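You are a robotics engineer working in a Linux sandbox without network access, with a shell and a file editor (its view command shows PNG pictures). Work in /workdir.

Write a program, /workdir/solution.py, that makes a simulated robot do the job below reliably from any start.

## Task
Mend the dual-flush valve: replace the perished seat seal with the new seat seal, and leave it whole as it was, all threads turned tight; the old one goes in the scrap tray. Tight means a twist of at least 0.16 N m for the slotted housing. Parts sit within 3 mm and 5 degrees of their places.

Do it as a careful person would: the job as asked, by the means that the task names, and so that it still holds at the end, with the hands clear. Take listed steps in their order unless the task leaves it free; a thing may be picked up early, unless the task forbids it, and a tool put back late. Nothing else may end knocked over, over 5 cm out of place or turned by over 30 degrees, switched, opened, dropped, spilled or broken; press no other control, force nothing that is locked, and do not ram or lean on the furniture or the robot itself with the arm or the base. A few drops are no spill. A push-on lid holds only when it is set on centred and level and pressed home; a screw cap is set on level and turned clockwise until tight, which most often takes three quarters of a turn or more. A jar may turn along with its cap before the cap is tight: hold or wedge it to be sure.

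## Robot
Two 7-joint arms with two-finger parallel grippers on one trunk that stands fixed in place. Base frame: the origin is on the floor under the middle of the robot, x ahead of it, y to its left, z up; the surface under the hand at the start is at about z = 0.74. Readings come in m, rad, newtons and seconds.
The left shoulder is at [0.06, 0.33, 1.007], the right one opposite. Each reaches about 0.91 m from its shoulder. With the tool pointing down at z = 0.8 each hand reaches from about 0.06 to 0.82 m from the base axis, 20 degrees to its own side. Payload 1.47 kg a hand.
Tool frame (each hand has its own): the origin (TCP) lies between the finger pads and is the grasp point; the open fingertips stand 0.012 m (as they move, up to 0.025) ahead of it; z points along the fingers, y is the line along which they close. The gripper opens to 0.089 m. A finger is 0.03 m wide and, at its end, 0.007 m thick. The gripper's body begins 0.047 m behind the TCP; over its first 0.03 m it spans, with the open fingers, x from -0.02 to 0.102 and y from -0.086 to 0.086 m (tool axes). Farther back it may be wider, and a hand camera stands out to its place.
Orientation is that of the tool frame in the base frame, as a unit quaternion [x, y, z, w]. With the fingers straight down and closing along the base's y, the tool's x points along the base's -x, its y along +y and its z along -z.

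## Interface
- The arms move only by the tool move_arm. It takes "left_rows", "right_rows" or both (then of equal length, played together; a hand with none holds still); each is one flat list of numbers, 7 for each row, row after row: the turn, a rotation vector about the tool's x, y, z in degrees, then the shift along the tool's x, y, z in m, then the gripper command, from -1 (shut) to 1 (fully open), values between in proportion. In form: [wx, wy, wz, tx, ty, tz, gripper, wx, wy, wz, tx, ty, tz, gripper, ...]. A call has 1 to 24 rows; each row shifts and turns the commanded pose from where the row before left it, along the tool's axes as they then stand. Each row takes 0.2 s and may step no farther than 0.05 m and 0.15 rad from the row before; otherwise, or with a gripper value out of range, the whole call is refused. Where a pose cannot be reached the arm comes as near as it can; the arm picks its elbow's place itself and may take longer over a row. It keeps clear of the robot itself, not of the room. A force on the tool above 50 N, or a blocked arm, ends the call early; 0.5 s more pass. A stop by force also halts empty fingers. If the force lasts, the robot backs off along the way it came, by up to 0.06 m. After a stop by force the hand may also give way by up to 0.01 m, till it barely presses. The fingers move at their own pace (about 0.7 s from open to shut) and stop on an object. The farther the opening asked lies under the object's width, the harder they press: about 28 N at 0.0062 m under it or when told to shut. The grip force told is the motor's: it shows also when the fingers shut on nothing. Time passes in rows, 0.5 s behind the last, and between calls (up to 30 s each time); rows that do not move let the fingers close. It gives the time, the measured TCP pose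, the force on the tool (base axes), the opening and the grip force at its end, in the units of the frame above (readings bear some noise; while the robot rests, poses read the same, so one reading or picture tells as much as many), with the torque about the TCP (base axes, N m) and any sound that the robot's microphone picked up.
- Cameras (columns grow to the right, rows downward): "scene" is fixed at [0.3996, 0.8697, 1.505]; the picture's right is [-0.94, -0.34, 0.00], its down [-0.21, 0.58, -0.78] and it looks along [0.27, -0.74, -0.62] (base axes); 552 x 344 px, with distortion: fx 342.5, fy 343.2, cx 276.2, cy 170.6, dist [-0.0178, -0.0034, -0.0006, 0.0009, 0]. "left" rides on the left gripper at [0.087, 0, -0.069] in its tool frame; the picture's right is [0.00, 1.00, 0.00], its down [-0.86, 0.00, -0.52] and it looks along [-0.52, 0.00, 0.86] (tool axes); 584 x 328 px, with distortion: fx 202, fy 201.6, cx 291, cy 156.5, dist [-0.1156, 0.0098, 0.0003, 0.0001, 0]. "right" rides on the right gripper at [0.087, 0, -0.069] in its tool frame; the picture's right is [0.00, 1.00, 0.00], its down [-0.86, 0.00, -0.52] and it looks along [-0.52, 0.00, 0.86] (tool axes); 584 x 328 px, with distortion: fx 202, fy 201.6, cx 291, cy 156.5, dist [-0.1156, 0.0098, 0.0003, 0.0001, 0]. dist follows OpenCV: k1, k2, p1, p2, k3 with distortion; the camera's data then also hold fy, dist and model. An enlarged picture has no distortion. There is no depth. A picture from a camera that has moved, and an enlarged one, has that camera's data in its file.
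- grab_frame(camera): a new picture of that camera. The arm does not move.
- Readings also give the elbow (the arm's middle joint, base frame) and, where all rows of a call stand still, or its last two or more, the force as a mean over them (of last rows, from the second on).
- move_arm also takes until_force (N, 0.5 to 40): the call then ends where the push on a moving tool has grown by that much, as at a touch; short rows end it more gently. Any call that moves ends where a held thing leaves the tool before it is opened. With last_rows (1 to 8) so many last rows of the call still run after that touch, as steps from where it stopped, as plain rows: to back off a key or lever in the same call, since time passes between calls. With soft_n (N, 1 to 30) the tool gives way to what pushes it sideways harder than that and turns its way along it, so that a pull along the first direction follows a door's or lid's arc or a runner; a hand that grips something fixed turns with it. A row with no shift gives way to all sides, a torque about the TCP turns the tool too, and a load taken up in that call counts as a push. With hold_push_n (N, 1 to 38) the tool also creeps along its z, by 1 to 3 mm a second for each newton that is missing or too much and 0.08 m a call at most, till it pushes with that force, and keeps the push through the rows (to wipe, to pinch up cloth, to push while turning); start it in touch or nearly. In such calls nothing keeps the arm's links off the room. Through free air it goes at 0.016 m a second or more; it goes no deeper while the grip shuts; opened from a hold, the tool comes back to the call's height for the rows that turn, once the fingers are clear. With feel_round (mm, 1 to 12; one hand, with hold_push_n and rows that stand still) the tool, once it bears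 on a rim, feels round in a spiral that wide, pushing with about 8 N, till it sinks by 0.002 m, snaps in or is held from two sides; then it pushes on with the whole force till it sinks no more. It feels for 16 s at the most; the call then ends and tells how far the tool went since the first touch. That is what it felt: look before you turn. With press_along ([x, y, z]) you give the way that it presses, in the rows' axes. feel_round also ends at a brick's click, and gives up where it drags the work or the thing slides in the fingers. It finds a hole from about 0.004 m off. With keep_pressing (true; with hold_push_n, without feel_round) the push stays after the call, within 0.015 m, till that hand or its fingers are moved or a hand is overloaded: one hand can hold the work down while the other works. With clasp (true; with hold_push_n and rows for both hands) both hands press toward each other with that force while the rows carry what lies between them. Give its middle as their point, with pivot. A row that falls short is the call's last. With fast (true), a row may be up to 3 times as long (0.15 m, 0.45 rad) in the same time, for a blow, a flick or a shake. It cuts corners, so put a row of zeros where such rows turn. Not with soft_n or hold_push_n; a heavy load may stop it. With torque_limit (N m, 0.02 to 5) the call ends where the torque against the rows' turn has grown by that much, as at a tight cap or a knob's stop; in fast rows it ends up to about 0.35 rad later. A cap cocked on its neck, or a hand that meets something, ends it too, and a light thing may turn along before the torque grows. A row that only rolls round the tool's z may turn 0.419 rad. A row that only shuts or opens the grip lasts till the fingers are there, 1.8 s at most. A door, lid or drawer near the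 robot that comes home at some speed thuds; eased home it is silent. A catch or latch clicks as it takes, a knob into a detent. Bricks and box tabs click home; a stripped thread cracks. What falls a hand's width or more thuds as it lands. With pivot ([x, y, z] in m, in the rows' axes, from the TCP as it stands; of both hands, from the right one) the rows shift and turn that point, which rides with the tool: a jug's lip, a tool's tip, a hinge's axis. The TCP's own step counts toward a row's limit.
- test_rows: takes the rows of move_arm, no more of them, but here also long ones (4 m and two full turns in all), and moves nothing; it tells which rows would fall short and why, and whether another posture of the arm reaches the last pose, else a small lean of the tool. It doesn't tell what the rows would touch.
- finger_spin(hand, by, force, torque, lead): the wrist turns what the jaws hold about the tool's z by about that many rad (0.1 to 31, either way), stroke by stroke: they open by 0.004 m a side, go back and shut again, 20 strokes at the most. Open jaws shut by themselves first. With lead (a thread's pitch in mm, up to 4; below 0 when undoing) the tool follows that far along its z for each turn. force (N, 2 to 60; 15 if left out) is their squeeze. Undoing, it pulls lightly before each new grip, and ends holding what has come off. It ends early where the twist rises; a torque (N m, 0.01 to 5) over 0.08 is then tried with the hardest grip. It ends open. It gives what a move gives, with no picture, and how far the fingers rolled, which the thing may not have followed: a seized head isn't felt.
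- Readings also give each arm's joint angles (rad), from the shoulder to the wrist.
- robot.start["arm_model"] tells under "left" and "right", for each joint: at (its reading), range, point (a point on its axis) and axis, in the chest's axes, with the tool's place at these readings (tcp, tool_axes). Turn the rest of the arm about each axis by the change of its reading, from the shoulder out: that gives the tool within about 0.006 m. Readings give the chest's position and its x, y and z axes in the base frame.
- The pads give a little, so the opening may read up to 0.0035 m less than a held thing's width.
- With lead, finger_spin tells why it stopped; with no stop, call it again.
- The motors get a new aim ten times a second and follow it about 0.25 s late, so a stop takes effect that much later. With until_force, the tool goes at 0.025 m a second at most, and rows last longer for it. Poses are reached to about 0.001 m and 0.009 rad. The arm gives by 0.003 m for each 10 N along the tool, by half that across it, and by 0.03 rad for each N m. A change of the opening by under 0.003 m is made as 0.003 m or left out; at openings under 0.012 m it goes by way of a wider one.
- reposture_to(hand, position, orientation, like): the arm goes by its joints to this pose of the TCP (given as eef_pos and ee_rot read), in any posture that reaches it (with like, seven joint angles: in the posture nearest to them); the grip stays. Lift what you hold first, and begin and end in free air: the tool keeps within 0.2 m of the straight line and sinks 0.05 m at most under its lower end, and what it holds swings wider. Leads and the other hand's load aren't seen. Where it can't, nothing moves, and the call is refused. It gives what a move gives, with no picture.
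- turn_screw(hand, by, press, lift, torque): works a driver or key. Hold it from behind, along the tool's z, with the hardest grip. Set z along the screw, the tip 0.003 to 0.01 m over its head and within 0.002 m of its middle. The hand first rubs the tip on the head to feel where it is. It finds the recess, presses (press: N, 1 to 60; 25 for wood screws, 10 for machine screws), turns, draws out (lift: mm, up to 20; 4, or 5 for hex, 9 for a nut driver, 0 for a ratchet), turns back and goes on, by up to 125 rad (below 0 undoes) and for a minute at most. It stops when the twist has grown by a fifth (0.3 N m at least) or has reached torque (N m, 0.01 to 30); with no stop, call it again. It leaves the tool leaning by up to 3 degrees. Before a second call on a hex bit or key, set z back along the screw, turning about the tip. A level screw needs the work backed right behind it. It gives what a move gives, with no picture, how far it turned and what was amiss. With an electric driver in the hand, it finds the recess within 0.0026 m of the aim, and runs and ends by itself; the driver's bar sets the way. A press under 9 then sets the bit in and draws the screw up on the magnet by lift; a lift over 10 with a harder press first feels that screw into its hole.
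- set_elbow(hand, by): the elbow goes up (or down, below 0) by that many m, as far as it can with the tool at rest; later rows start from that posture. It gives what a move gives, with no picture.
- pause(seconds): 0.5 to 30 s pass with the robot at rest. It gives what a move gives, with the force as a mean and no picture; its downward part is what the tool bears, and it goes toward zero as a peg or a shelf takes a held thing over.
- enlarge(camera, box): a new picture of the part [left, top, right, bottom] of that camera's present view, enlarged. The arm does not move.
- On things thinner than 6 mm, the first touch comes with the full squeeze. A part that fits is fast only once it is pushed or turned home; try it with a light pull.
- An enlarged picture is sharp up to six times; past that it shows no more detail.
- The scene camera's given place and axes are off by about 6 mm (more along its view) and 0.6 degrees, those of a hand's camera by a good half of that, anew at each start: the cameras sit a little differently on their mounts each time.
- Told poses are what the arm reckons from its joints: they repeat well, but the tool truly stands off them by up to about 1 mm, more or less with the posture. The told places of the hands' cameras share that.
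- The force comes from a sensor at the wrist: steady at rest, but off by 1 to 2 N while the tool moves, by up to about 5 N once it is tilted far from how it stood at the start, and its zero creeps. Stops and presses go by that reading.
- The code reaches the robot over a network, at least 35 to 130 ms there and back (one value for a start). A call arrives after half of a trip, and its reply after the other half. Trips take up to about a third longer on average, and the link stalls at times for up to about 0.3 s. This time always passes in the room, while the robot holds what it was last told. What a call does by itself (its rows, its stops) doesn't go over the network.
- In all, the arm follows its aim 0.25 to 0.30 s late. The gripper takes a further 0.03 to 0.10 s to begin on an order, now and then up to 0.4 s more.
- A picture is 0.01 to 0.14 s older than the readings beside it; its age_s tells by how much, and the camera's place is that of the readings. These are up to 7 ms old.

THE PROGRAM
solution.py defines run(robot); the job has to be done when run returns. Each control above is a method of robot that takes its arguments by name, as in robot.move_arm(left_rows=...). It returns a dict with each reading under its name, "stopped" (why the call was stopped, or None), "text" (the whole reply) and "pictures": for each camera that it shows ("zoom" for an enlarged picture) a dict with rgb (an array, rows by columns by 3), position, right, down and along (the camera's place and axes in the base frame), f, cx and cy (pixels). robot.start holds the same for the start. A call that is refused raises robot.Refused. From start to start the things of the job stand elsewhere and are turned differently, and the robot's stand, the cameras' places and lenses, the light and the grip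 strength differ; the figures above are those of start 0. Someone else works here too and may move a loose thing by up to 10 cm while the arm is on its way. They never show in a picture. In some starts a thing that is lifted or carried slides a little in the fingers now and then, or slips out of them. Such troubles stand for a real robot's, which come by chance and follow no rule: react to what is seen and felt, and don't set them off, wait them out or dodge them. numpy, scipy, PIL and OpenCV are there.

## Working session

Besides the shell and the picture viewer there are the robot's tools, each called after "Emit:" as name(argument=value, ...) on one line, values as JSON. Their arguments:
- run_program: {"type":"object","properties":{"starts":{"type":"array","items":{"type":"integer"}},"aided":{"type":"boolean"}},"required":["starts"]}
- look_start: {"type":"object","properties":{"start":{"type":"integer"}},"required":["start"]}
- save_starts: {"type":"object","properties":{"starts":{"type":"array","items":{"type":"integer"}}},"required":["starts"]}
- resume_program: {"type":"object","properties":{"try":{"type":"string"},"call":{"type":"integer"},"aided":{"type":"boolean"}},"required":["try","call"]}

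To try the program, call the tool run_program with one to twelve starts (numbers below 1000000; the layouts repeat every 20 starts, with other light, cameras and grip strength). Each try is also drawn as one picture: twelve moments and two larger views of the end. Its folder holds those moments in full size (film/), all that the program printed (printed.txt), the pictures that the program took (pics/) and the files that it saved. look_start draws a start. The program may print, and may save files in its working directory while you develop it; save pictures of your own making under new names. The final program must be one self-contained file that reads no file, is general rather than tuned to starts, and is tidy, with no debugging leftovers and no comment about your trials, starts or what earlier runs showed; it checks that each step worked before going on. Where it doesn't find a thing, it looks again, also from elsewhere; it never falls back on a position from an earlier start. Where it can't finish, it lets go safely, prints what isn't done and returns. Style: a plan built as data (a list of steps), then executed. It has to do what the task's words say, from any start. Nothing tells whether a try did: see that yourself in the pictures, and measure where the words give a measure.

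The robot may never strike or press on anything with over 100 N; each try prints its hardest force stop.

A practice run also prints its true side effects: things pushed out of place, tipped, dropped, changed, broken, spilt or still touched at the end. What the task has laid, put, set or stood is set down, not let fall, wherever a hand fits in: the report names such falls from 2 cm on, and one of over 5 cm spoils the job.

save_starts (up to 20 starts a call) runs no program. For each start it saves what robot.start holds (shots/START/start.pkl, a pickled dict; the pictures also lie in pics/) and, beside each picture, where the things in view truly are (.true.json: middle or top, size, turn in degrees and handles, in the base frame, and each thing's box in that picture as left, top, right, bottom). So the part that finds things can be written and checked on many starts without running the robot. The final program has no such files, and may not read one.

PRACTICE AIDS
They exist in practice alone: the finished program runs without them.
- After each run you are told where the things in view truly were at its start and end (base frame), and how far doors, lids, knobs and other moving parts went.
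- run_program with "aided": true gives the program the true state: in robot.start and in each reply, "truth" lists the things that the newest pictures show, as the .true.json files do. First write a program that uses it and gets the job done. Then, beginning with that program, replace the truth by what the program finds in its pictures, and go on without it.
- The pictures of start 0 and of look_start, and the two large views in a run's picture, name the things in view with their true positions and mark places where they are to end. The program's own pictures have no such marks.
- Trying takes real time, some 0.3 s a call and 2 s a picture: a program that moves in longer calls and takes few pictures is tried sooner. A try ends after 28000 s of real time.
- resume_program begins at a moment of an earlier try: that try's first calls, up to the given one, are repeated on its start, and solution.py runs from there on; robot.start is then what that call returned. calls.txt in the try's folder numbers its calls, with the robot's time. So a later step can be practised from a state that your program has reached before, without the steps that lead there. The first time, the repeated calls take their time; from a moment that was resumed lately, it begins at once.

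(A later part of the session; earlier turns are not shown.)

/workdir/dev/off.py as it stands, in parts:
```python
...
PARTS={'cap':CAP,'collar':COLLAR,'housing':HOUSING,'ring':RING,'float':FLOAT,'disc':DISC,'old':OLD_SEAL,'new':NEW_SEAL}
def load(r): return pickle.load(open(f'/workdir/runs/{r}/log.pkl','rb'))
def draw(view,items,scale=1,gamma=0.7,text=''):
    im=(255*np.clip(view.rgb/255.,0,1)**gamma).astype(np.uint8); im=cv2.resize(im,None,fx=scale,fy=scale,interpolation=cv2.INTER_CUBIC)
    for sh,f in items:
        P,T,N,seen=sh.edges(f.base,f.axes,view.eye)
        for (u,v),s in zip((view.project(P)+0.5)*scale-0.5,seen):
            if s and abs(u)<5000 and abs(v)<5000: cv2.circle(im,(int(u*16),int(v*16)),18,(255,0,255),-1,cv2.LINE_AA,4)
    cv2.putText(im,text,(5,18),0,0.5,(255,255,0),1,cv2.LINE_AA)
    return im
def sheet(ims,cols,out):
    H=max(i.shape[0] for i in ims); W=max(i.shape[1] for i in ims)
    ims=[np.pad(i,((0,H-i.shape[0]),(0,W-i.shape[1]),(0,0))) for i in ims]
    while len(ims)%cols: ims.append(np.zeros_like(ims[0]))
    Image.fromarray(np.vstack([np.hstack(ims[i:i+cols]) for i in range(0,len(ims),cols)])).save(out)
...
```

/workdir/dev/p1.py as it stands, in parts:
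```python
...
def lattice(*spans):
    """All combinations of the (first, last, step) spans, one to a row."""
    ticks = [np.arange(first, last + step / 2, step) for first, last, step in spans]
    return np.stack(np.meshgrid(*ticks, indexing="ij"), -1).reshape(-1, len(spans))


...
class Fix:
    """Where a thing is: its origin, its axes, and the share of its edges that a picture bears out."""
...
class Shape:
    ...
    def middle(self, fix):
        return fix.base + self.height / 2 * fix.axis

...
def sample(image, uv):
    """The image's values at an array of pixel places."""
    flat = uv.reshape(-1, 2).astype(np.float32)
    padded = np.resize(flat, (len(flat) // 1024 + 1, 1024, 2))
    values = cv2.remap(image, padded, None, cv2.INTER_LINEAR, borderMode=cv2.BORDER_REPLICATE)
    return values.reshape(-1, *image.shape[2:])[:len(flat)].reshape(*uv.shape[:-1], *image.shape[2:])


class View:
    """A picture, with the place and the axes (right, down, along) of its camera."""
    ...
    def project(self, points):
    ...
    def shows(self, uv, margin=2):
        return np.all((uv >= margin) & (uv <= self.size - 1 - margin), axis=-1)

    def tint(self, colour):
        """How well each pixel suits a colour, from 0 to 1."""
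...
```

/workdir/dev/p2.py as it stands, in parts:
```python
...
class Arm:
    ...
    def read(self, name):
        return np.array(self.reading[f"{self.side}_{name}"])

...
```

```bash
cd /workdir; awk '/# fit the ballast ring/,0' runs/039_start2/dev.txt | grep -v "^   !" | cut -c1-130 | grep -E "exam|Trouble|near|choose|LOSS" | head -70; echo; awk '/# fit the ballast ring/,/# fit the housing/' runs/039_start15/dev.txt | grep -v "^   !" | cut -c1-130 | grep -E "exam|Trouble|near|choose|LOSS|spot" | head -50;  awk '/# take off the ballast ring/,/# take off the float/' runs/039_start14/dev.txt | grep -v "^   !" | cut -c1-130 | grep -E "exam|Trouble|near|choose|LOSS|spot" | head -50
```

```text
  exam ballast r t=657.8 q=0.92 tilt=0.0 err=[-0.7, -0.5, 0.1] T=0 yaw=18.0
  choose right pick at [-0.17  0.1 ] d 0.54 lean 42 swing 16 room 19.5 cost 0.0 spent 1
  near ballast r t=666.1 q=0.93 tilt=0.0 err=[0.6, 0.5, -0.1] T=0 yaw=18.0
Trouble while trying to fit the ballast ring: dropped on purpose
  LOSS ballast ring t 680.3 hand at [-0.096  0.059  0.277] now (array([-0.231,  0.576,  0.017]), 90) True
  exam ballast r t=686.3 q=0.38 tilt=40.0 err=[3.9, -760.8, 16.9] T=90 yaw=-66.0 ax=-1
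  exam ballast r t=689.7 NONE true=([0.311, 0.689, 0.758], 90) seen=True
  exam ballast r t=689.7 NONE true=([0.311, 0.689, 0.758], 90) seen=True
  exam ballast r t=696.1 NONE true=([0.311, 0.689, 0.758], 90) seen=True
  exam ballast r t=700.8 q=0.46 tilt=0.0 err=[-27.8, -528.1, -11.7] T=90 yaw=-66.0
  exam ballast r t=706.0 NONE true=([0.311, 0.689, 0.758], 90) seen=True
  exam ballast r t=708.5 q=0.52 tilt=0.0 err=[314.3, -832.7, -10.6] T=90 yaw=-66.0
  exam ballast r t=712.8 NONE true=([0.311, 0.689, 0.758], 90) seen=True
  exam ballast r t=716.9 NONE true=([0.311, 0.689, 0.758], 90) seen=True
  exam ballast r t=719.1 NONE true=([0.311, 0.689, 0.758], 90) seen=True
  exam ballast r t=725.0 q=0.44 tilt=55.1 err=[482.3, -945.9, 0.5] T=90 yaw=-66.0 ax=-29
  exam ballast r t=729.7 NONE true=([0.311, 0.689, 0.758], 90) seen=True
  exam ballast r t=737.3 NONE true=([0.311, 0.689, 0.758], 90) seen=True
  exam ballast r t=740.8 NONE true=([0.311, 0.689, 0.758], 90) seen=True
  exam ballast r t=746.2 NONE true=([0.311, 0.689, 0.758], 90) seen=True
  exam ballast r t=755.1 NONE true=([0.311, 0.689, 0.758], 90) seen=True
  exam ballast r t=761.1 q=0.36 tilt=90.0 err=[1093.0, -812.5, 0.3] T=90 yaw=-66.0 ax=53
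  exam ballast r t=767.6 NONE true=([0.311, 0.689, 0.758], 90) seen=True
  exam ballast r t=776.8 NONE true=([0.311, 0.689, 0.758], 90) seen=True
  exam ballast r t=781.7 NONE true=([0.311, 0.689, 0.758], 90) seen=True
  exam ballast r t=785.9 NONE true=([0.311, 0.689, 0.758], 90) seen=True
  exam ballast r t=792.7 NONE true=([0.311, 0.689, 0.758], 90) seen=True
  exam ballast r t=796.3 NONE true=([0.311, 0.689, 0.758], 90) seen=True
  exam ballast r t=802.1 NONE true=([0.311, 0.689, 0.758], 90) seen=True
  exam ballast r t=806.8 NONE true=([0.311, 0.689, 0.758], 90) seen=True
  exam ballast r t=806.8 q=0.20 tilt=90.0 err=[1113.4, -790.4, 1.2] T=90 yaw=-66.0 ax=58
  exam ballast r t=814.8 q=0.41 tilt=88.5 err=[438.7, -862.6, 0.7] T=90 yaw=-66.0 ax=103
  exam ballast r t=822.0 NONE true=([0.311, 0.689, 0.758], 90) seen=True
  exam ballast r t=825.4 NONE true=([0.311, 0.689, 0.758], 90) seen=True
  exam ballast r t=829.3 NONE true=([0.311, 0.689, 0.758], 90) seen=True
  exam ballast r t=841.5 NONE true=([0.311, 0.689, 0.758], 90) seen=True
  exam ballast r t=841.5 NONE true=([0.311, 0.689, 0.758], 90) seen=True
  exam ballast r t=848.8 NONE true=([0.311, 0.689, 0.758], 90) seen=True
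  exam ballast r t=855.0 NONE true=([0.311, 0.689, 0.758], 90) seen=True
  exam ballast r t=858.8 NONE true=([0.311, 0.689, 0.758], 90) seen=True
  exam ballast r t=862.6 NONE true=([0.311, 0.689, 0.758], 90) seen=True
  exam ballast r t=865.3 NONE true=([0.311, 0.689, 0.758], 90) seen=True
  exam ballast r t=871.2 q=0.42 tilt=0.0 err=[1345.4, -634.9, -13.1] T=90 yaw=-66.0
  exam ballast r t=875.6 NONE true=([0.311, 0.689, 0.758], 90) seen=True
  exam ballast r t=883.4 NONE true=([0.311, 0.689, 0.758], 90) seen=True
  exam ballast r t=889.9 NONE true=([0.311, 0.689, 0.758], 90) seen=True
  exam ballast r t=893.0 NONE true=([0.311, 0.689, 0.758], 90) seen=True
  exam ballast r t=898.8 q=0.44 tilt=90.0 err=[900.3, -498.2, 0.7] T=90 yaw=-66.0 ax=172
  exam ballast r t=898.8 NONE true=([0.311, 0.689, 0.758], 90) seen=True
  exam ballast r t=906.0 NONE true=([0.311, 0.689, 0.758], 90) seen=True
  exam ballast r t=911.9 q=0.29 tilt=51.9 err=[637.5, -556.4, 14.4] T=90 yaw=-66.0 ax=1
  exam ballast r t=916.4 NONE true=([0.311, 0.689, 0.758], 90) seen=True
  exam ballast r t=921.5 NONE true=([0.311, 0.689, 0.758], 90) seen=True
  exam ballast r t=931.2 q=0.42 tilt=0.0 err=[1328.5, -660.5, -12.2] T=90 yaw=-66.0
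  exam ballast r t=933.5 q=0.41 tilt=0.0 err=[1254.0, -638.1, -10.8] T=90 yaw=-66.0
  exam ballast r t=933.5 q=0.26 tilt=90.0 err=[957.4, -413.0, 0.3] T=90 yaw=-66.0 ax=39
  exam ballast r t=945.2 q=0.29 tilt=90.0 err=[-0.5, -0.4, 0.2] T=90 yaw=-66.0 ax=24
  exam ballast r t=950.9 NONE true=([0.311, 0.689, 0.758], 90) seen=True
  exam ballast r t=956.0 NONE true=([0.311, 0.689, 0.758], 90) seen=True
  exam ballast r t=959.2 q=0.37 tilt=90.0 err=[170.4, -135.8, 0.5] T=90 yaw=-66.0 ax=35
  exam ballast r t=963.3 NONE true=([0.311, 0.689, 0.758], 90) seen=True
  choose right pick at [0.23 0.01] d 0.83 lean -48 swing 165 room 34.8 cost 0.05 spent 1
  near ballast r t=979.0 q=0.53 tilt=0.0 err=[-14.4, 895.9, -11.2] T=90 yaw=-66.0
Trouble while trying to fit the ballast ring: something is in the hand's way
  exam ballast r t=994.5 q=0.37 tilt=0.0 err=[439.0, -798.1, -9.9] T=90 yaw=-66.0
  exam ballast r t=996.8 NONE true=([0.311, 0.689, 0.758], 90) seen=True
  exam ballast r t=998.4 NONE true=([0.311, 0.689, 0.758], 90) seen=True
  exam ballast r t=1003.0 q=0.50 tilt=0.0 err=[-31.5, -528.4, -11.5] T=90 yaw=-66.0
  exam ballast r t=1003.0 NONE true=([0.311, 0.689, 0.758], 90) seen=True
  exam ballast r t=1008.0 NONE true=([0.311, 0.689, 0.758], 90) seen=True

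  spot ballast r t=553.0 q=1.00 tilt=0.0 err=[-0.4, 2.2, 0.1] T=0 yaw=-68.0
  exam ballast r t=553.0 q=0.92 tilt=0.0 err=[0.6, 1.5, -0.5] T=0 yaw=-68.0
  choose right pick at [-0.18  0.16] d 0.58 lean 42 swing 16 room 49.3 cost 0.0 spent 1
  near ballast r t=562.4 q=0.95 tilt=0.0 err=[0.7, 0.5, -0.4] T=0 yaw=-68.0
Trouble while trying to fit the ballast ring: dropped on purpose
  LOSS ballast ring t 578.5 hand at [-0.147  0.133  0.275] now (array([-0.149,  0.11 ,  0.018]), 90) True
  spot ballast r t=585.1 q=0.61 tilt=90.0 err=[1.8, 2.7, 0.1] T=90 yaw=-174.0 ax=100
  exam ballast r t=585.1 q=0.38 tilt=90.0 err=[-0.6, 0.4, 0.1] T=90 yaw=-174.0 ax=98
  spot ballast r t=585.1 NONE true=([0.511, 0.021, 0.758], 90) seen=True
  spot ballast r t=587.0 q=1.00 tilt=0.0 err=[200.9, 371.6, -11.9] T=90 yaw=-174.0
  exam ballast r t=589.5 NONE true=([0.511, 0.021, 0.758], 90) seen=True
  spot ballast r t=589.5 q=0.83 tilt=0.0 err=[101.0, -350.4, -11.9] T=90 yaw=-174.0
  exam ballast r t=594.5 NONE true=([0.511, 0.021, 0.758], 90) seen=True
  spot ballast r t=594.5 q=0.79 tilt=0.0 err=[167.5, 54.9, -11.9] T=90 yaw=-174.0
  exam ballast r t=598.6 q=0.49 tilt=0.0 err=[175.5, -6.6, -12.3] T=90 yaw=-174.0
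  spot ballast r t=601.2 q=0.96 tilt=0.0 err=[38.1, 429.0, -11.9] T=90 yaw=-174.0
  exam ballast r t=604.3 NONE true=([0.511, 0.021, 0.758], 90) seen=True
  spot ballast r t=604.3 q=0.71 tilt=0.0 err=[525.9, 373.5, -11.9] T=90 yaw=-174.0
  exam ballast r t=607.0 q=0.33 tilt=0.0 err=[535.0, 339.9, -11.2] T=90 yaw=-174.0
  spot ballast r t=607.0 q=0.67 tilt=0.0 err=[281.7, 291.3, -11.9] T=90 yaw=-174.0
  exam ballast r t=607.0 NONE true=([0.511, 0.021, 0.758], 90) seen=True
  spot ballast r t=611.2 q=1.00 tilt=0.0 err=[241.6, 223.6, -11.9] T=90 yaw=-174.0
  exam ballast r t=611.2 NONE true=([0.511, 0.021, 0.758], 90) seen=True
  spot ballast r t=611.2 q=0.76 tilt=0.0 err=[307.0, -246.3, -11.9] T=90 yaw=-174.0
  exam ballast r t=616.3 NONE true=([0.511, 0.021, 0.758], 90) seen=True
  spot ballast r t=616.3 q=0.71 tilt=0.0 err=[211.0, 669.2, -11.9] T=90 yaw=-174.0
  exam ballast r t=621.2 NONE true=([0.511, 0.021, 0.758], 90) seen=True
  spot ballast r t=623.7 q=1.00 tilt=0.0 err=[342.2, 210.8, -11.9] T=90 yaw=-174.0
  exam ballast r t=626.2 NONE true=([0.511, 0.021, 0.758], 90) seen=True
  spot ballast r t=626.2 q=0.65 tilt=0.0 err=[263.4, -213.4, -11.9] T=90 yaw=-174.0
  exam ballast r t=630.3 NONE true=([0.511, 0.021, 0.758], 90) seen=True
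  spot ballast r t=630.3 q=0.64 tilt=90.0 err=[134.7, 66.2, 0.1] T=90 yaw=-174.0 ax=60
  exam ballast r t=633.7 q=0.43 tilt=68.9 err=[146.6, 45.4, -0.9] T=90 yaw=-174.0 ax=-21
  spot ballast r t=637.4 q=0.68 tilt=0.0 err=[365.2, 114.8, -11.9] T=90 yaw=-174.0
  exam ballast r t=641.0 NONE true=([0.511, 0.021, 0.758], 90) seen=True
  spot ballast r t=641.0 q=0.67 tilt=0.0 err=[345.4, -38.6, -11.9] T=90 yaw=-174.0
  exam ballast r t=641.0 NONE true=([0.511, 0.021, 0.758], 90) seen=True
  spot ballast r t=641.0 q=0.66 tilt=0.0 err=[-62.4, -740.5, -11.9] T=90 yaw=-174.0
  exam ballast r t=649.0 q=0.33 tilt=90.0 err=[583.3, -431.9, 0.1] T=90 yaw=-174.0 ax=49
  spot ballast r t=656.5 q=1.00 tilt=0.0 err=[323.4, 79.3, -11.9] T=90 yaw=-174.0
  exam ballast r t=658.7 NONE true=([0.511, 0.021, 0.758], 90) seen=True
  spot ballast r t=658.7 q=0.70 tilt=0.0 err=[68.7, -209.9, 6.1] T=90 yaw=-174.0
  exam ballast r t=662.7 NONE true=([0.511, 0.021, 0.758], 90) seen=True
  spot ballast r t=662.7 q=0.70 tilt=90.0 err=[-208.5, 349.2, 0.1] T=90 yaw=-174.0 ax=0
  exam ballast r t=668.1 q=0.44 tilt=90.0 err=[172.3, 382.7, 0.2] T=90 yaw=-174.0 ax=2
  spot ballast r t=673.7 q=0.79 tilt=0.0 err=[348.6, 363.6, -11.9] T=90 yaw=-174.0
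  exam ballast r t=677.5 NONE true=([0.511, 0.021, 0.758], 90) seen=True
  spot ballast r t=677.5 q=0.66 tilt=0.0 err=[345.5, -123.4, -11.9] T=90 yaw=-174.0
  exam ballast r t=677.5 NONE true=([0.511, 0.021, 0.758], 90) seen=True
  spot ballast r t=677.5 q=0.64 tilt=0.0 err=[-218.4, -759.2, -11.9] T=90 yaw=-174.0
Trouble while trying to take off the ballast ring: dropped on purpose
  LOSS ballast ring t 189.7 hand at [-0.116  0.097  0.276] now (array([-0.116,  0.098,  0.005]), 0) True
  spot ballast r t=196.7 q=1.00 tilt=0.0 err=[0.6, -0.4, 0.7] T=0 yaw=-74.0
  exam ballast r t=196.7 q=0.94 tilt=0.0 err=[0.7, -1.2, 0.4] T=0 yaw=-74.0
  choose right pick at [-0.12  0.1 ] d 0.58 lean 42 swing 72 room 12.1 cost 0.0 spent 2
  near ballast r t=206.5 q=0.91 tilt=0.0 err=[0.8, -0.1, 0.1] T=0 yaw=-74.0
Trouble while trying to take off the ballast ring: stopped in row 4 (right hand): the held thing left the tool; the commanded pose
  LOSS ballast ring t 218.2 hand at [-0.116  0.098  0.218] now (array([-0.159, -0.003,  0.017]), 90) True
  spot ballast r t=228.4 q=0.57 tilt=90.0 err=[2.2, 1.4, 0.7] T=90 yaw=-32.0 ax=60
  exam ballast r t=228.4 q=0.31 tilt=90.0 err=[-1.1, 3.0, 0.4] T=90 yaw=-32.0 ax=64
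  spot ballast r t=228.4 q=0.54 tilt=90.0 err=[101.7, 13.9, 18.7] T=90 yaw=-32.0 ax=80
  exam ballast r t=228.4 NONE true=([0.452, -0.042, 0.758], 90) seen=True
  spot ballast r t=228.4 NONE true=([0.452, -0.042, 0.758], 90) seen=True
  spot ballast r t=231.6 q=1.00 tilt=0.0 err=[246.7, 431.1, -11.3] T=90 yaw=-32.0
  exam ballast r t=235.1 NONE true=([0.452, -0.042, 0.758], 90) seen=True
  spot ballast r t=235.1 q=0.84 tilt=0.0 err=[344.2, 80.2, -11.3] T=90 yaw=-32.0
  exam ballast r t=238.4 q=0.46 tilt=0.0 err=[323.2, 161.0, -11.5] T=90 yaw=-32.0
  spot ballast r t=238.4 q=0.78 tilt=0.0 err=[402.5, 700.5, -11.3] T=90 yaw=-32.0
  exam ballast r t=243.1 NONE true=([0.452, -0.042, 0.758], 90) seen=True
  spot ballast r t=246.8 q=1.00 tilt=0.0 err=[407.5, 247.4, -11.3] T=90 yaw=-32.0
  exam ballast r t=249.4 NONE true=([0.452, -0.042, 0.758], 90) seen=True
  spot ballast r t=249.4 q=0.79 tilt=0.0 err=[179.4, -247.5, -11.3] T=90 yaw=-32.0
  exam ballast r t=254.2 NONE true=([0.452, -0.042, 0.758], 90) seen=True
  spot ballast r t=254.2 q=0.73 tilt=0.0 err=[371.2, -117.2, -11.3] T=90 yaw=-32.0
  exam ballast r t=254.2 NONE true=([0.452, -0.042, 0.758], 90) seen=True
  spot ballast r t=259.7 q=0.99 tilt=0.0 err=[306.3, 270.8, -11.3] T=90 yaw=-32.0
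  exam ballast r t=259.7 NONE true=([0.452, -0.042, 0.758], 90) seen=True
  spot ballast r t=259.7 q=0.77 tilt=0.0 err=[335.9, -334.5, -11.3] T=90 yaw=-32.0
  exam ballast r t=265.7 NONE true=([0.452, -0.042, 0.758], 90) seen=True
  spot ballast r t=265.7 q=0.75 tilt=0.0 err=[356.9, 100.0, -11.3] T=90 yaw=-32.0
  exam ballast r t=270.2 NONE true=([0.452, -0.042, 0.758], 90) seen=True
  spot ballast r t=271.9 q=0.74 tilt=0.0 err=[331.7, -141.7, -11.3] T=90 yaw=-32.0
  exam ballast r t=271.9 NONE true=([0.452, -0.042, 0.758], 90) seen=True
  spot ballast r t=271.9 q=0.67 tilt=90.0 err=[332.4, 811.6, 0.7] T=90 yaw=-32.0 ax=80
  exam ballast r t=278.0 NONE true=([0.452, -0.042, 0.758], 90) seen=True
  spot ballast r t=278.0 q=0.63 tilt=90.0 err=[344.0, 7.7, 0.7] T=90 yaw=-32.0 ax=60
  exam ballast r t=281.4 NONE true=([0.452, -0.042, 0.758], 90) seen=True
  spot ballast r t=284.7 q=0.99 tilt=0.0 err=[398.5, 102.2, -11.3] T=90 yaw=-32.0
  exam ballast r t=286.9 NONE true=([0.452, -0.042, 0.758], 90) seen=True
  spot ballast r t=286.9 q=0.72 tilt=0.0 err=[154.1, -193.8, -11.3] T=90 yaw=-32.0
  exam ballast r t=291.2 NONE true=([0.452, -0.042, 0.758], 90) seen=True
  spot ballast r t=291.2 q=0.70 tilt=0.0 err=[212.5, -61.5, 6.7] T=90 yaw=-32.0
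  exam ballast r t=291.2 NONE true=([0.452, -0.042, 0.758], 90) seen=True
  spot ballast r t=296.5 q=0.76 tilt=0.0 err=[264.3, -623.9, -11.3] T=90 yaw=-32.0
  exam ballast r t=300.6 NONE true=([0.452, -0.042, 0.758], 90) seen=True
  spot ballast r t=300.6 q=0.71 tilt=0.0 err=[310.2, 349.9, -11.3] T=90 yaw=-32.0
  exam ballast r t=306.5 q=0.25 tilt=0.0 err=[479.4, -45.9, -11.0] T=90 yaw=-32.0
  spot ballast r t=306.5 q=0.70 tilt=0.0 err=[470.3, 2.5, -11.3] T=90 yaw=-32.0
  exam ballast r t=309.5 NONE true=([0.452, -0.042, 0.758], 90) seen=True
  spot ballast r t=312.1 q=0.74 tilt=90.0 err=[134.2, -738.9, 0.7] T=90 yaw=-32.0 ax=0
```

```bash
cd /workdir; ls shots | head -30; cat dev/off.py; cat > dev/t14.py <<'E'
import sys,glob,pickle; sys.path.insert(0,'/workdir/dev')
from off import *
ims=[]
for s in list(range(0,20,2))+[1,3]:
    st=pickle.load(open(f'/workdir/shots/{s}/start.pkl','rb'))
    views=[View(st['pictures'][c]) for c in ('left','right','scene')]
    r=sorted(glob.glob(f'/workdir/runs/03[4-9]_start*'))
    r=[x for x in r if int(x.split('start')[1])%20==s]
    if r:
        L=pickle.load(open(r[-1]+'/log.pkl','rb')); e=[e for e in L if e['tag']=='overlook'][0]
        p,R=e['pose']; eye,ax=e['mount']; views.append(View(e['pic'],p+R@eye,R@ax))
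    P=lattice((0.15,0.95,0.004),(-0.85,0.85,0.004),(0.74,0.74,1))
    bare,unseen=False,True
    for v in views:
        uv=v.project(P); bare|=v.shows(uv)&(sample(v.tint('table'),uv)>0.5); unseen&=~v.shows(uv)
    im=np.zeros((len(P),3),np.uint8); im[bare]=(0,160,0); im[unseen]=(90,90,200)
    ims.append(im.reshape(201,426,3)[::-1,::-1].copy())
sheet(ims,3,'/workdir/m.png')
E
python3 dev/t14.py
```

```text
0
1
10
11
12
13
14
15
16
17
18
19
2
3
4
5
6
7
8
9
import sys,pickle,json; sys.path.insert(0,'/workdir/dev')
from p1 import *
from PIL import Image
PARTS={'cap':CAP,'collar':COLLAR,'housing':HOUSING,'ring':RING,'float':FLOAT,'disc':DISC,'old':OLD_SEAL,'new':NEW_SEAL}
def load(r): return pickle.load(open(f'/workdir/runs/{r}/log.pkl','rb'))
def draw(view,items,scale=1,gamma=0.7,text=''):
    im=(255*np.clip(view.rgb/255.,0,1)**gamma).astype(np.uint8); im=cv2.resize(im,None,fx=scale,fy=scale,interpolation=cv2.INTER_CUBIC)
    for sh,f in items:
        P,T,N,seen=sh.edges(f.base,f.axes,view.eye)
        for (u,v),s in zip((view.project(P)+0.5)*scale-0.5,seen):
            if s and abs(u)<5000 and abs(v)<5000: cv2.circle(im,(int(u*16),int(v*16)),18,(255,0,255),-1,cv2.LINE_AA,4)
    cv2.putText(im,text,(5,18),0,0.5,(255,255,0),1,cv2.LINE_AA)
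    return im
def sheet(ims,cols,out):
    H=max(i.shape[0] for i in ims); W=max(i.shape[1] for i in ims)
    ims=[np.pad(i,((0,H-i.shape[0]),(0,W-i.shape[1]),(0,0))) for i in ims]
    while len(ims)%cols: ims.append(np.zeros_like(ims[0]))
    Image.fromarray(np.vstack([np.hstack(ims[i:i+cols]) for i in range(0,len(ims),cols)])).save(out)
def calib(pic,p,R):
    t=View(pic); eye,axes=R.T@(t.eye-p),R.T@t.axes; v=View(pic,eye,axes)
    sh=lattice((-0.009,0.009,0.0015),(-0.009,0.009,0.0015),(-0.012,0.012,0.003))@axes.T
    g=match(v,OpenFingers(),None,sh,slack=0.0012)
    f=fit(v,OpenFingers(),g,[0.005]*3,[0.35]*3,Fix(np.zeros(3)))
    return f.axes.T@(eye-f.base),f.axes.T@axes,g,f,v,eye,axes
```

View /workdir/m.png

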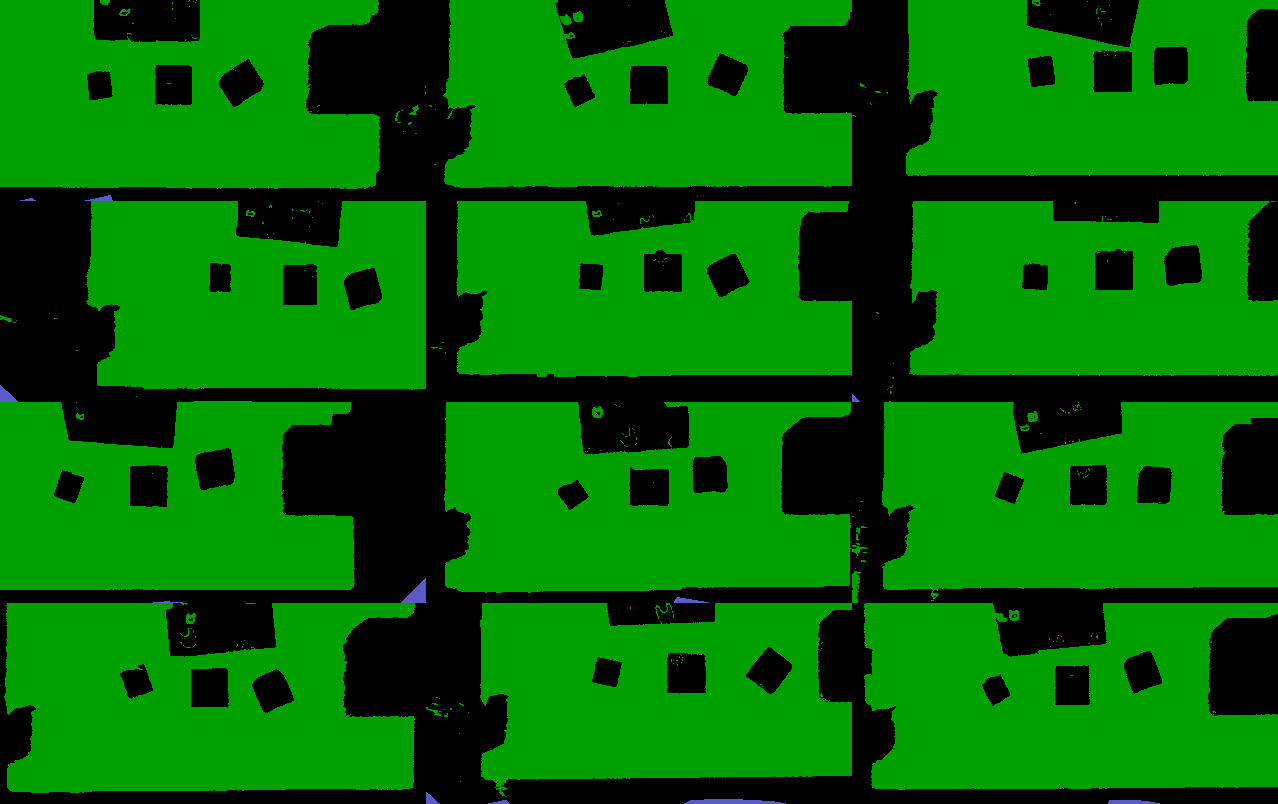

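```bash
cd /workdir; python3 - <<'E'
import re,glob,collections,numpy as np
D=collections.defaultdict(list)
for r in sorted(glob.glob('/workdir/runs/03[4-9]*')):
    try: T=open(r+'/dev.txt').read()
    except Exception: continue
    for m in re.finditer(r'  (near|exam) (.{7,9}) t=(\S+) q=(\S+) tilt=(\S+) err=\[(.*?)\] T=(\d+)',T):
        e=np.array([float(x) for x in m[6].split(',')]); ok=np.linalg.norm(e)<8
        if m[1]=='exam' and r.split('/')[-1][:3]<'039': continue
        D[m[1],m[2],ok].append(float(m[4]))
for k in sorted(D): print(k,len(D[k]),np.sort(D[k])[:8] if k[2] else np.sort(D[k])[-8:])
E
```

```text
('exam', 'ballast r', np.False_) 91 [0.63 0.64 0.65 0.66 0.72 0.75 0.85 0.85]
('exam', 'ballast r', np.True_) 23 [0.29 0.31 0.31 0.31 0.38 0.8  0.83 0.85]
('exam', 'half-flus', np.False_) 1 [0.99]
('exam', 'half-flus', np.True_) 15 [0.82 0.86 0.89 0.91 0.91 0.91 0.92 0.94]
('exam', 'lift disc', np.False_) 3 [0.34 0.57 0.61]
('exam', 'lift disc', np.True_) 14 [0.53 0.53 0.59 0.59 0.59 0.61 0.61 0.62]
('exam', 'new seat ', np.False_) 1 [0.06]
('exam', 'new seat ', np.True_) 16 [0.82 0.84 0.85 0.85 0.86 0.9  0.9  0.91]
('exam', 'perished ', np.False_) 8 [-0.05  0.09  0.22  0.23  0.33  0.91  0.92  0.95]
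('exam', 'perished ', np.True_) 8 [0.41 0.63 0.67 0.85 0.91 0.93 0.93 0.98]
('exam', 'slotted h', np.False_) 13 [0.17 0.17 0.18 0.2  0.2  0.2  0.21 0.41]
('exam', 'slotted h', np.True_) 24 [0.67 0.7  0.74 0.74 0.81 0.82 0.82 0.82]
('exam', 'stop coll', np.True_) 13 [0.94 0.94 0.94 0.94 0.94 0.95 0.95 0.95]
('exam', 'top cap', np.False_) 16 [0.38 0.4  0.4  0.42 0.44 0.49 0.53 0.58]
('exam', 'top cap', np.True_) 28 [0.62 0.83 0.84 0.85 0.87 0.88 0.88 0.88]
('near', 'ballast r', np.False_) 2 [0.53 0.56]
('near', 'ballast r', np.True_) 102 [0.6  0.6  0.66 0.73 0.73 0.77 0.79 0.79]
('near', 'half-flus', np.False_) 2 [0.75 0.75]
('near', 'half-flus', np.True_) 91 [0.61 0.63 0.73 0.74 0.75 0.75 0.75 0.75]
('near', 'lift disc', np.False_) 3 [0.68 0.95 0.98]
('near', 'lift disc', np.True_) 95 [0.71 0.81 0.83 0.85 0.86 0.87 0.88 0.89]
('near', 'new seat ', np.True_) 47 [0.75 0.87 0.87 0.88 0.9  0.94 0.94 0.96]
('near', 'perished ', np.False_) 2 [0.93 0.99]
('near', 'perished ', np.True_) 13 [0.51 0.51 0.72 0.79 0.8  0.8  0.86 0.9 ]
('near', 'slotted h', np.True_) 105 [0.61 0.7  0.7  0.71 0.71 0.74 0.76 0.76]
('near', 'stop coll', np.True_) 95 [0.57 0.81 0.9  0.9  0.93 0.95 0.95 0.95]
('near', 'top cap', np.False_) 8 [0.5  0.52 0.54 0.54 0.58 0.59 0.6  0.98]
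('near', 'top cap', np.True_) 116 [0.6  0.65 0.67 0.7  0.74 0.75 0.76 0.76]
```

```bash
cd /workdir; python3 - <<'E'
import sys; sys.path.insert(0,'/workdir/dev')
from off import *
import glob
BY={p.name:p for p in PARTS.values()}
ims=[]
for r in sorted(glob.glob('/workdir/runs/039*')):
    L=pickle.load(open(r+'/log.pkl','rb')); T={}
    for e in L:
        T.update(e['truth'])
        if e['tag']!='examine': continue
        for n,b,a,q in e.get('fix',[]):
            if n in T and np.linalg.norm(BY[n].shape.middle(Fix(b,a))-T[n]['centre'])>0.008 and q>0.5:
                p,R=e['pose']; eye,ax=e['mount']; v=View(e['pic'],p+R@eye,R@ax)
                im=draw(v,[(BY[n].shape,Fix(b,a))],1,0.8,f"{r[-7:]} {e['t']} {n[:8]} {q:.2f} {b.round(2)}")
                ims.append(cv2.resize(im,(438,246),interpolation=cv2.INTER_AREA))
print(len(ims)); sheet(ims[:24],4,'/workdir/m.png')
E
```

```text
478
```

View /workdir/m.png

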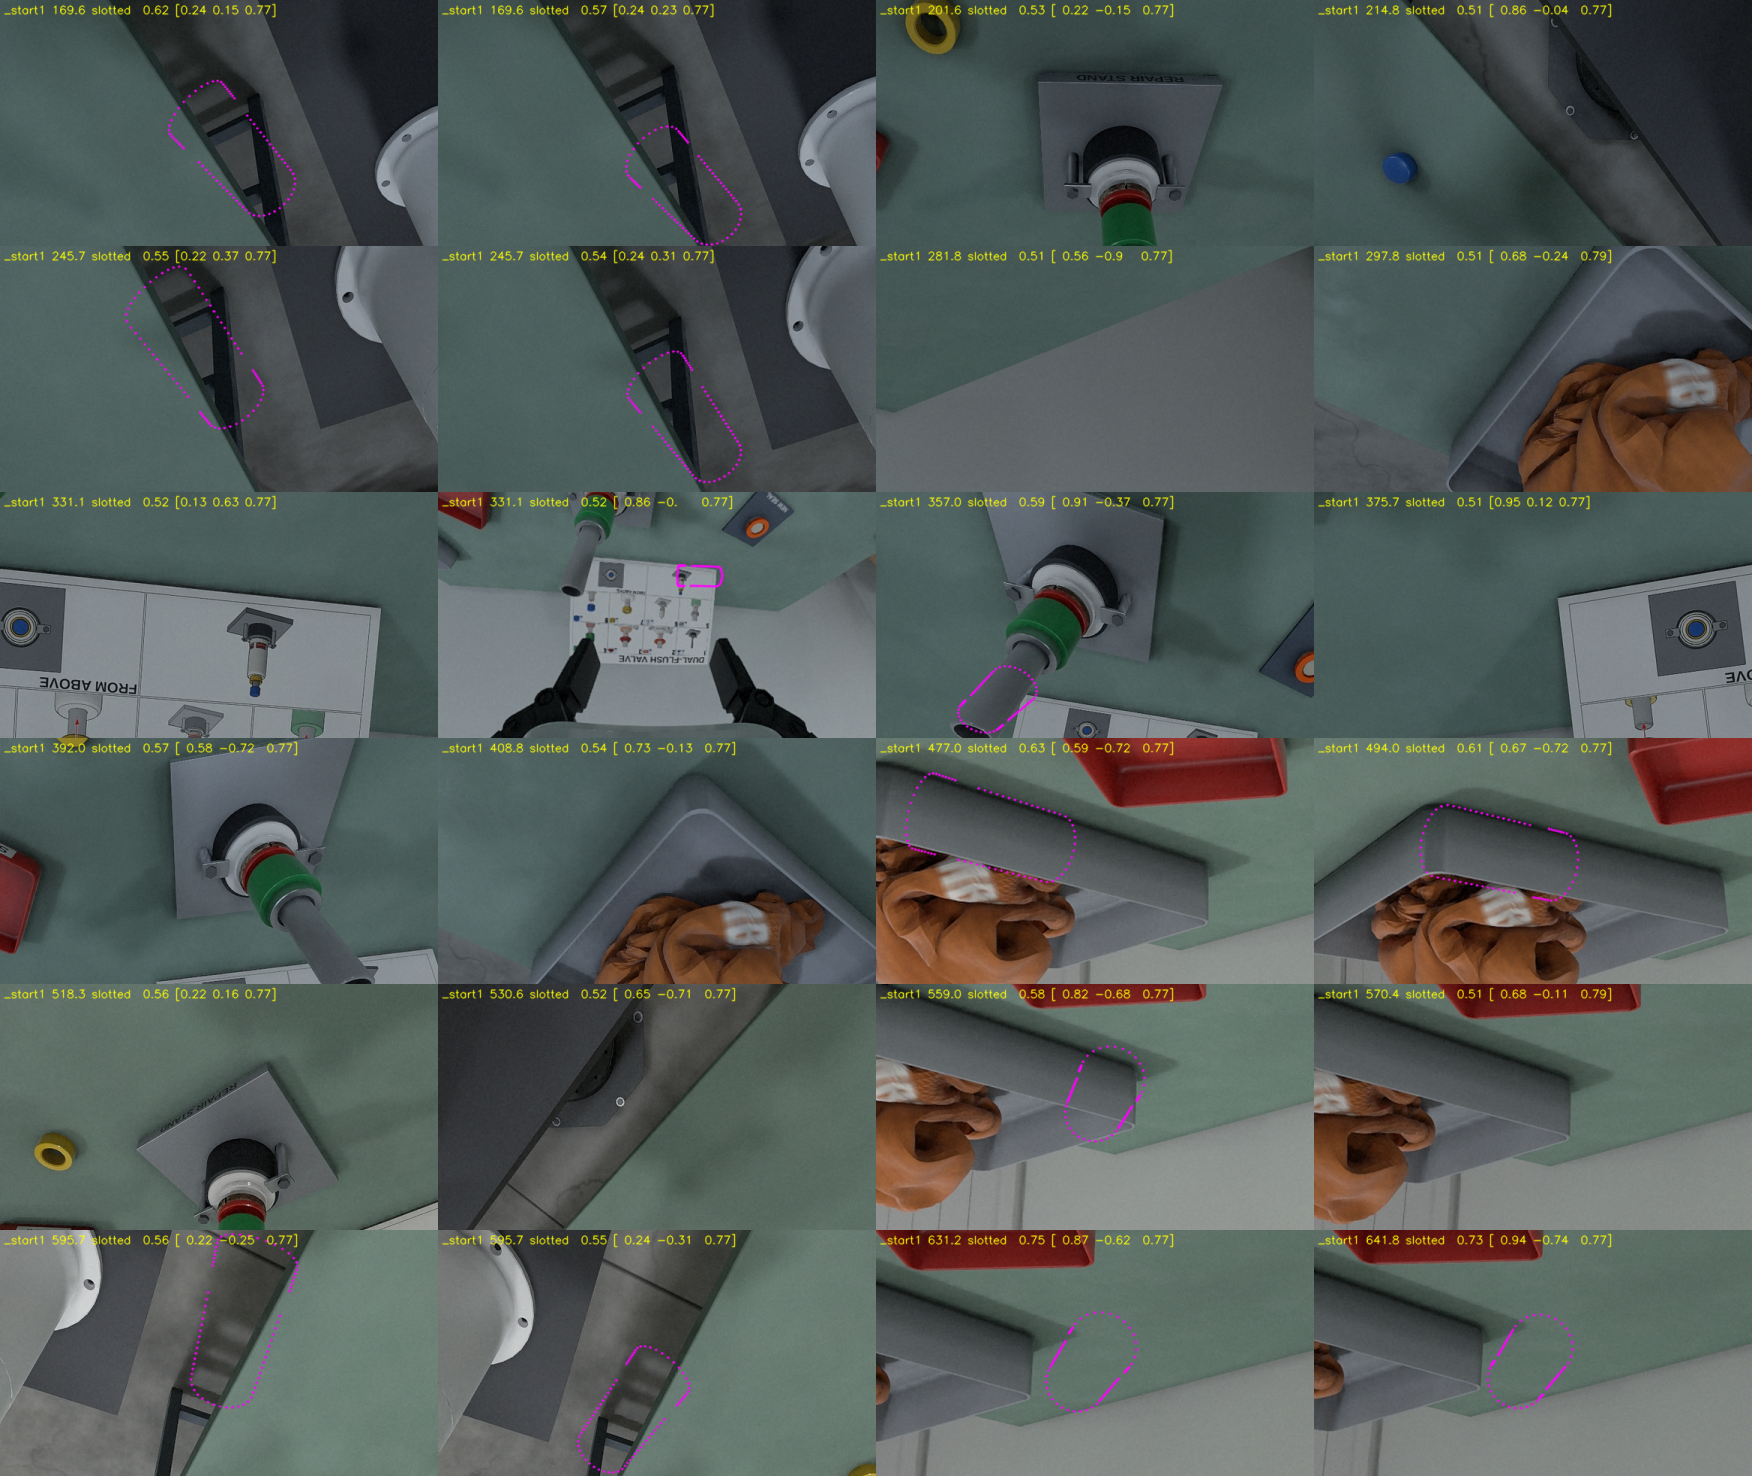

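```bash
cd /workdir; python3 - <<'E'
import sys,re; sys.path.insert(0,'/workdir/dev')
from off import *
import glob
BY={p.name:p for p in PARTS.values()}
ims=[]
for r in sorted(glob.glob('/workdir/runs/039*')):
    T=open(r+'/dev.txt').read(); L=None
    for m in re.finditer(r'  exam (.{7,9}) t=(\S+) q=(\S+) tilt=(\S+) err=\[(.*?)\] T=(\d+)',T):
        e=np.array([float(x) for x in m[5].split(',')])
        if np.linalg.norm(e)>8 and float(m[3])>0.5:
            L=L or pickle.load(open(r+'/log.pkl','rb'))
            for e in L:
                for n,b,a,q in e.get('fix',[]):
                    if e['t']==float(m[2]) and abs(q-float(m[3]))<0.006:
                        p,R=e['pose']; eye,ax=e['mount']; v=View(e['pic'],p+R@eye,R@ax)
                        im=draw(v,[(BY[n].shape,Fix(b,a))],1,0.8,f"{r[-7:]} {e['t']} {n[:8]} {q:.2f} {b.round(2)}")
                        ims.append(cv2.resize(im,(438,246),interpolation=cv2.INTER_AREA))
print(len(ims)); sheet(ims[:28],4,'/workdir/m.png')
E
```

```text
20
```

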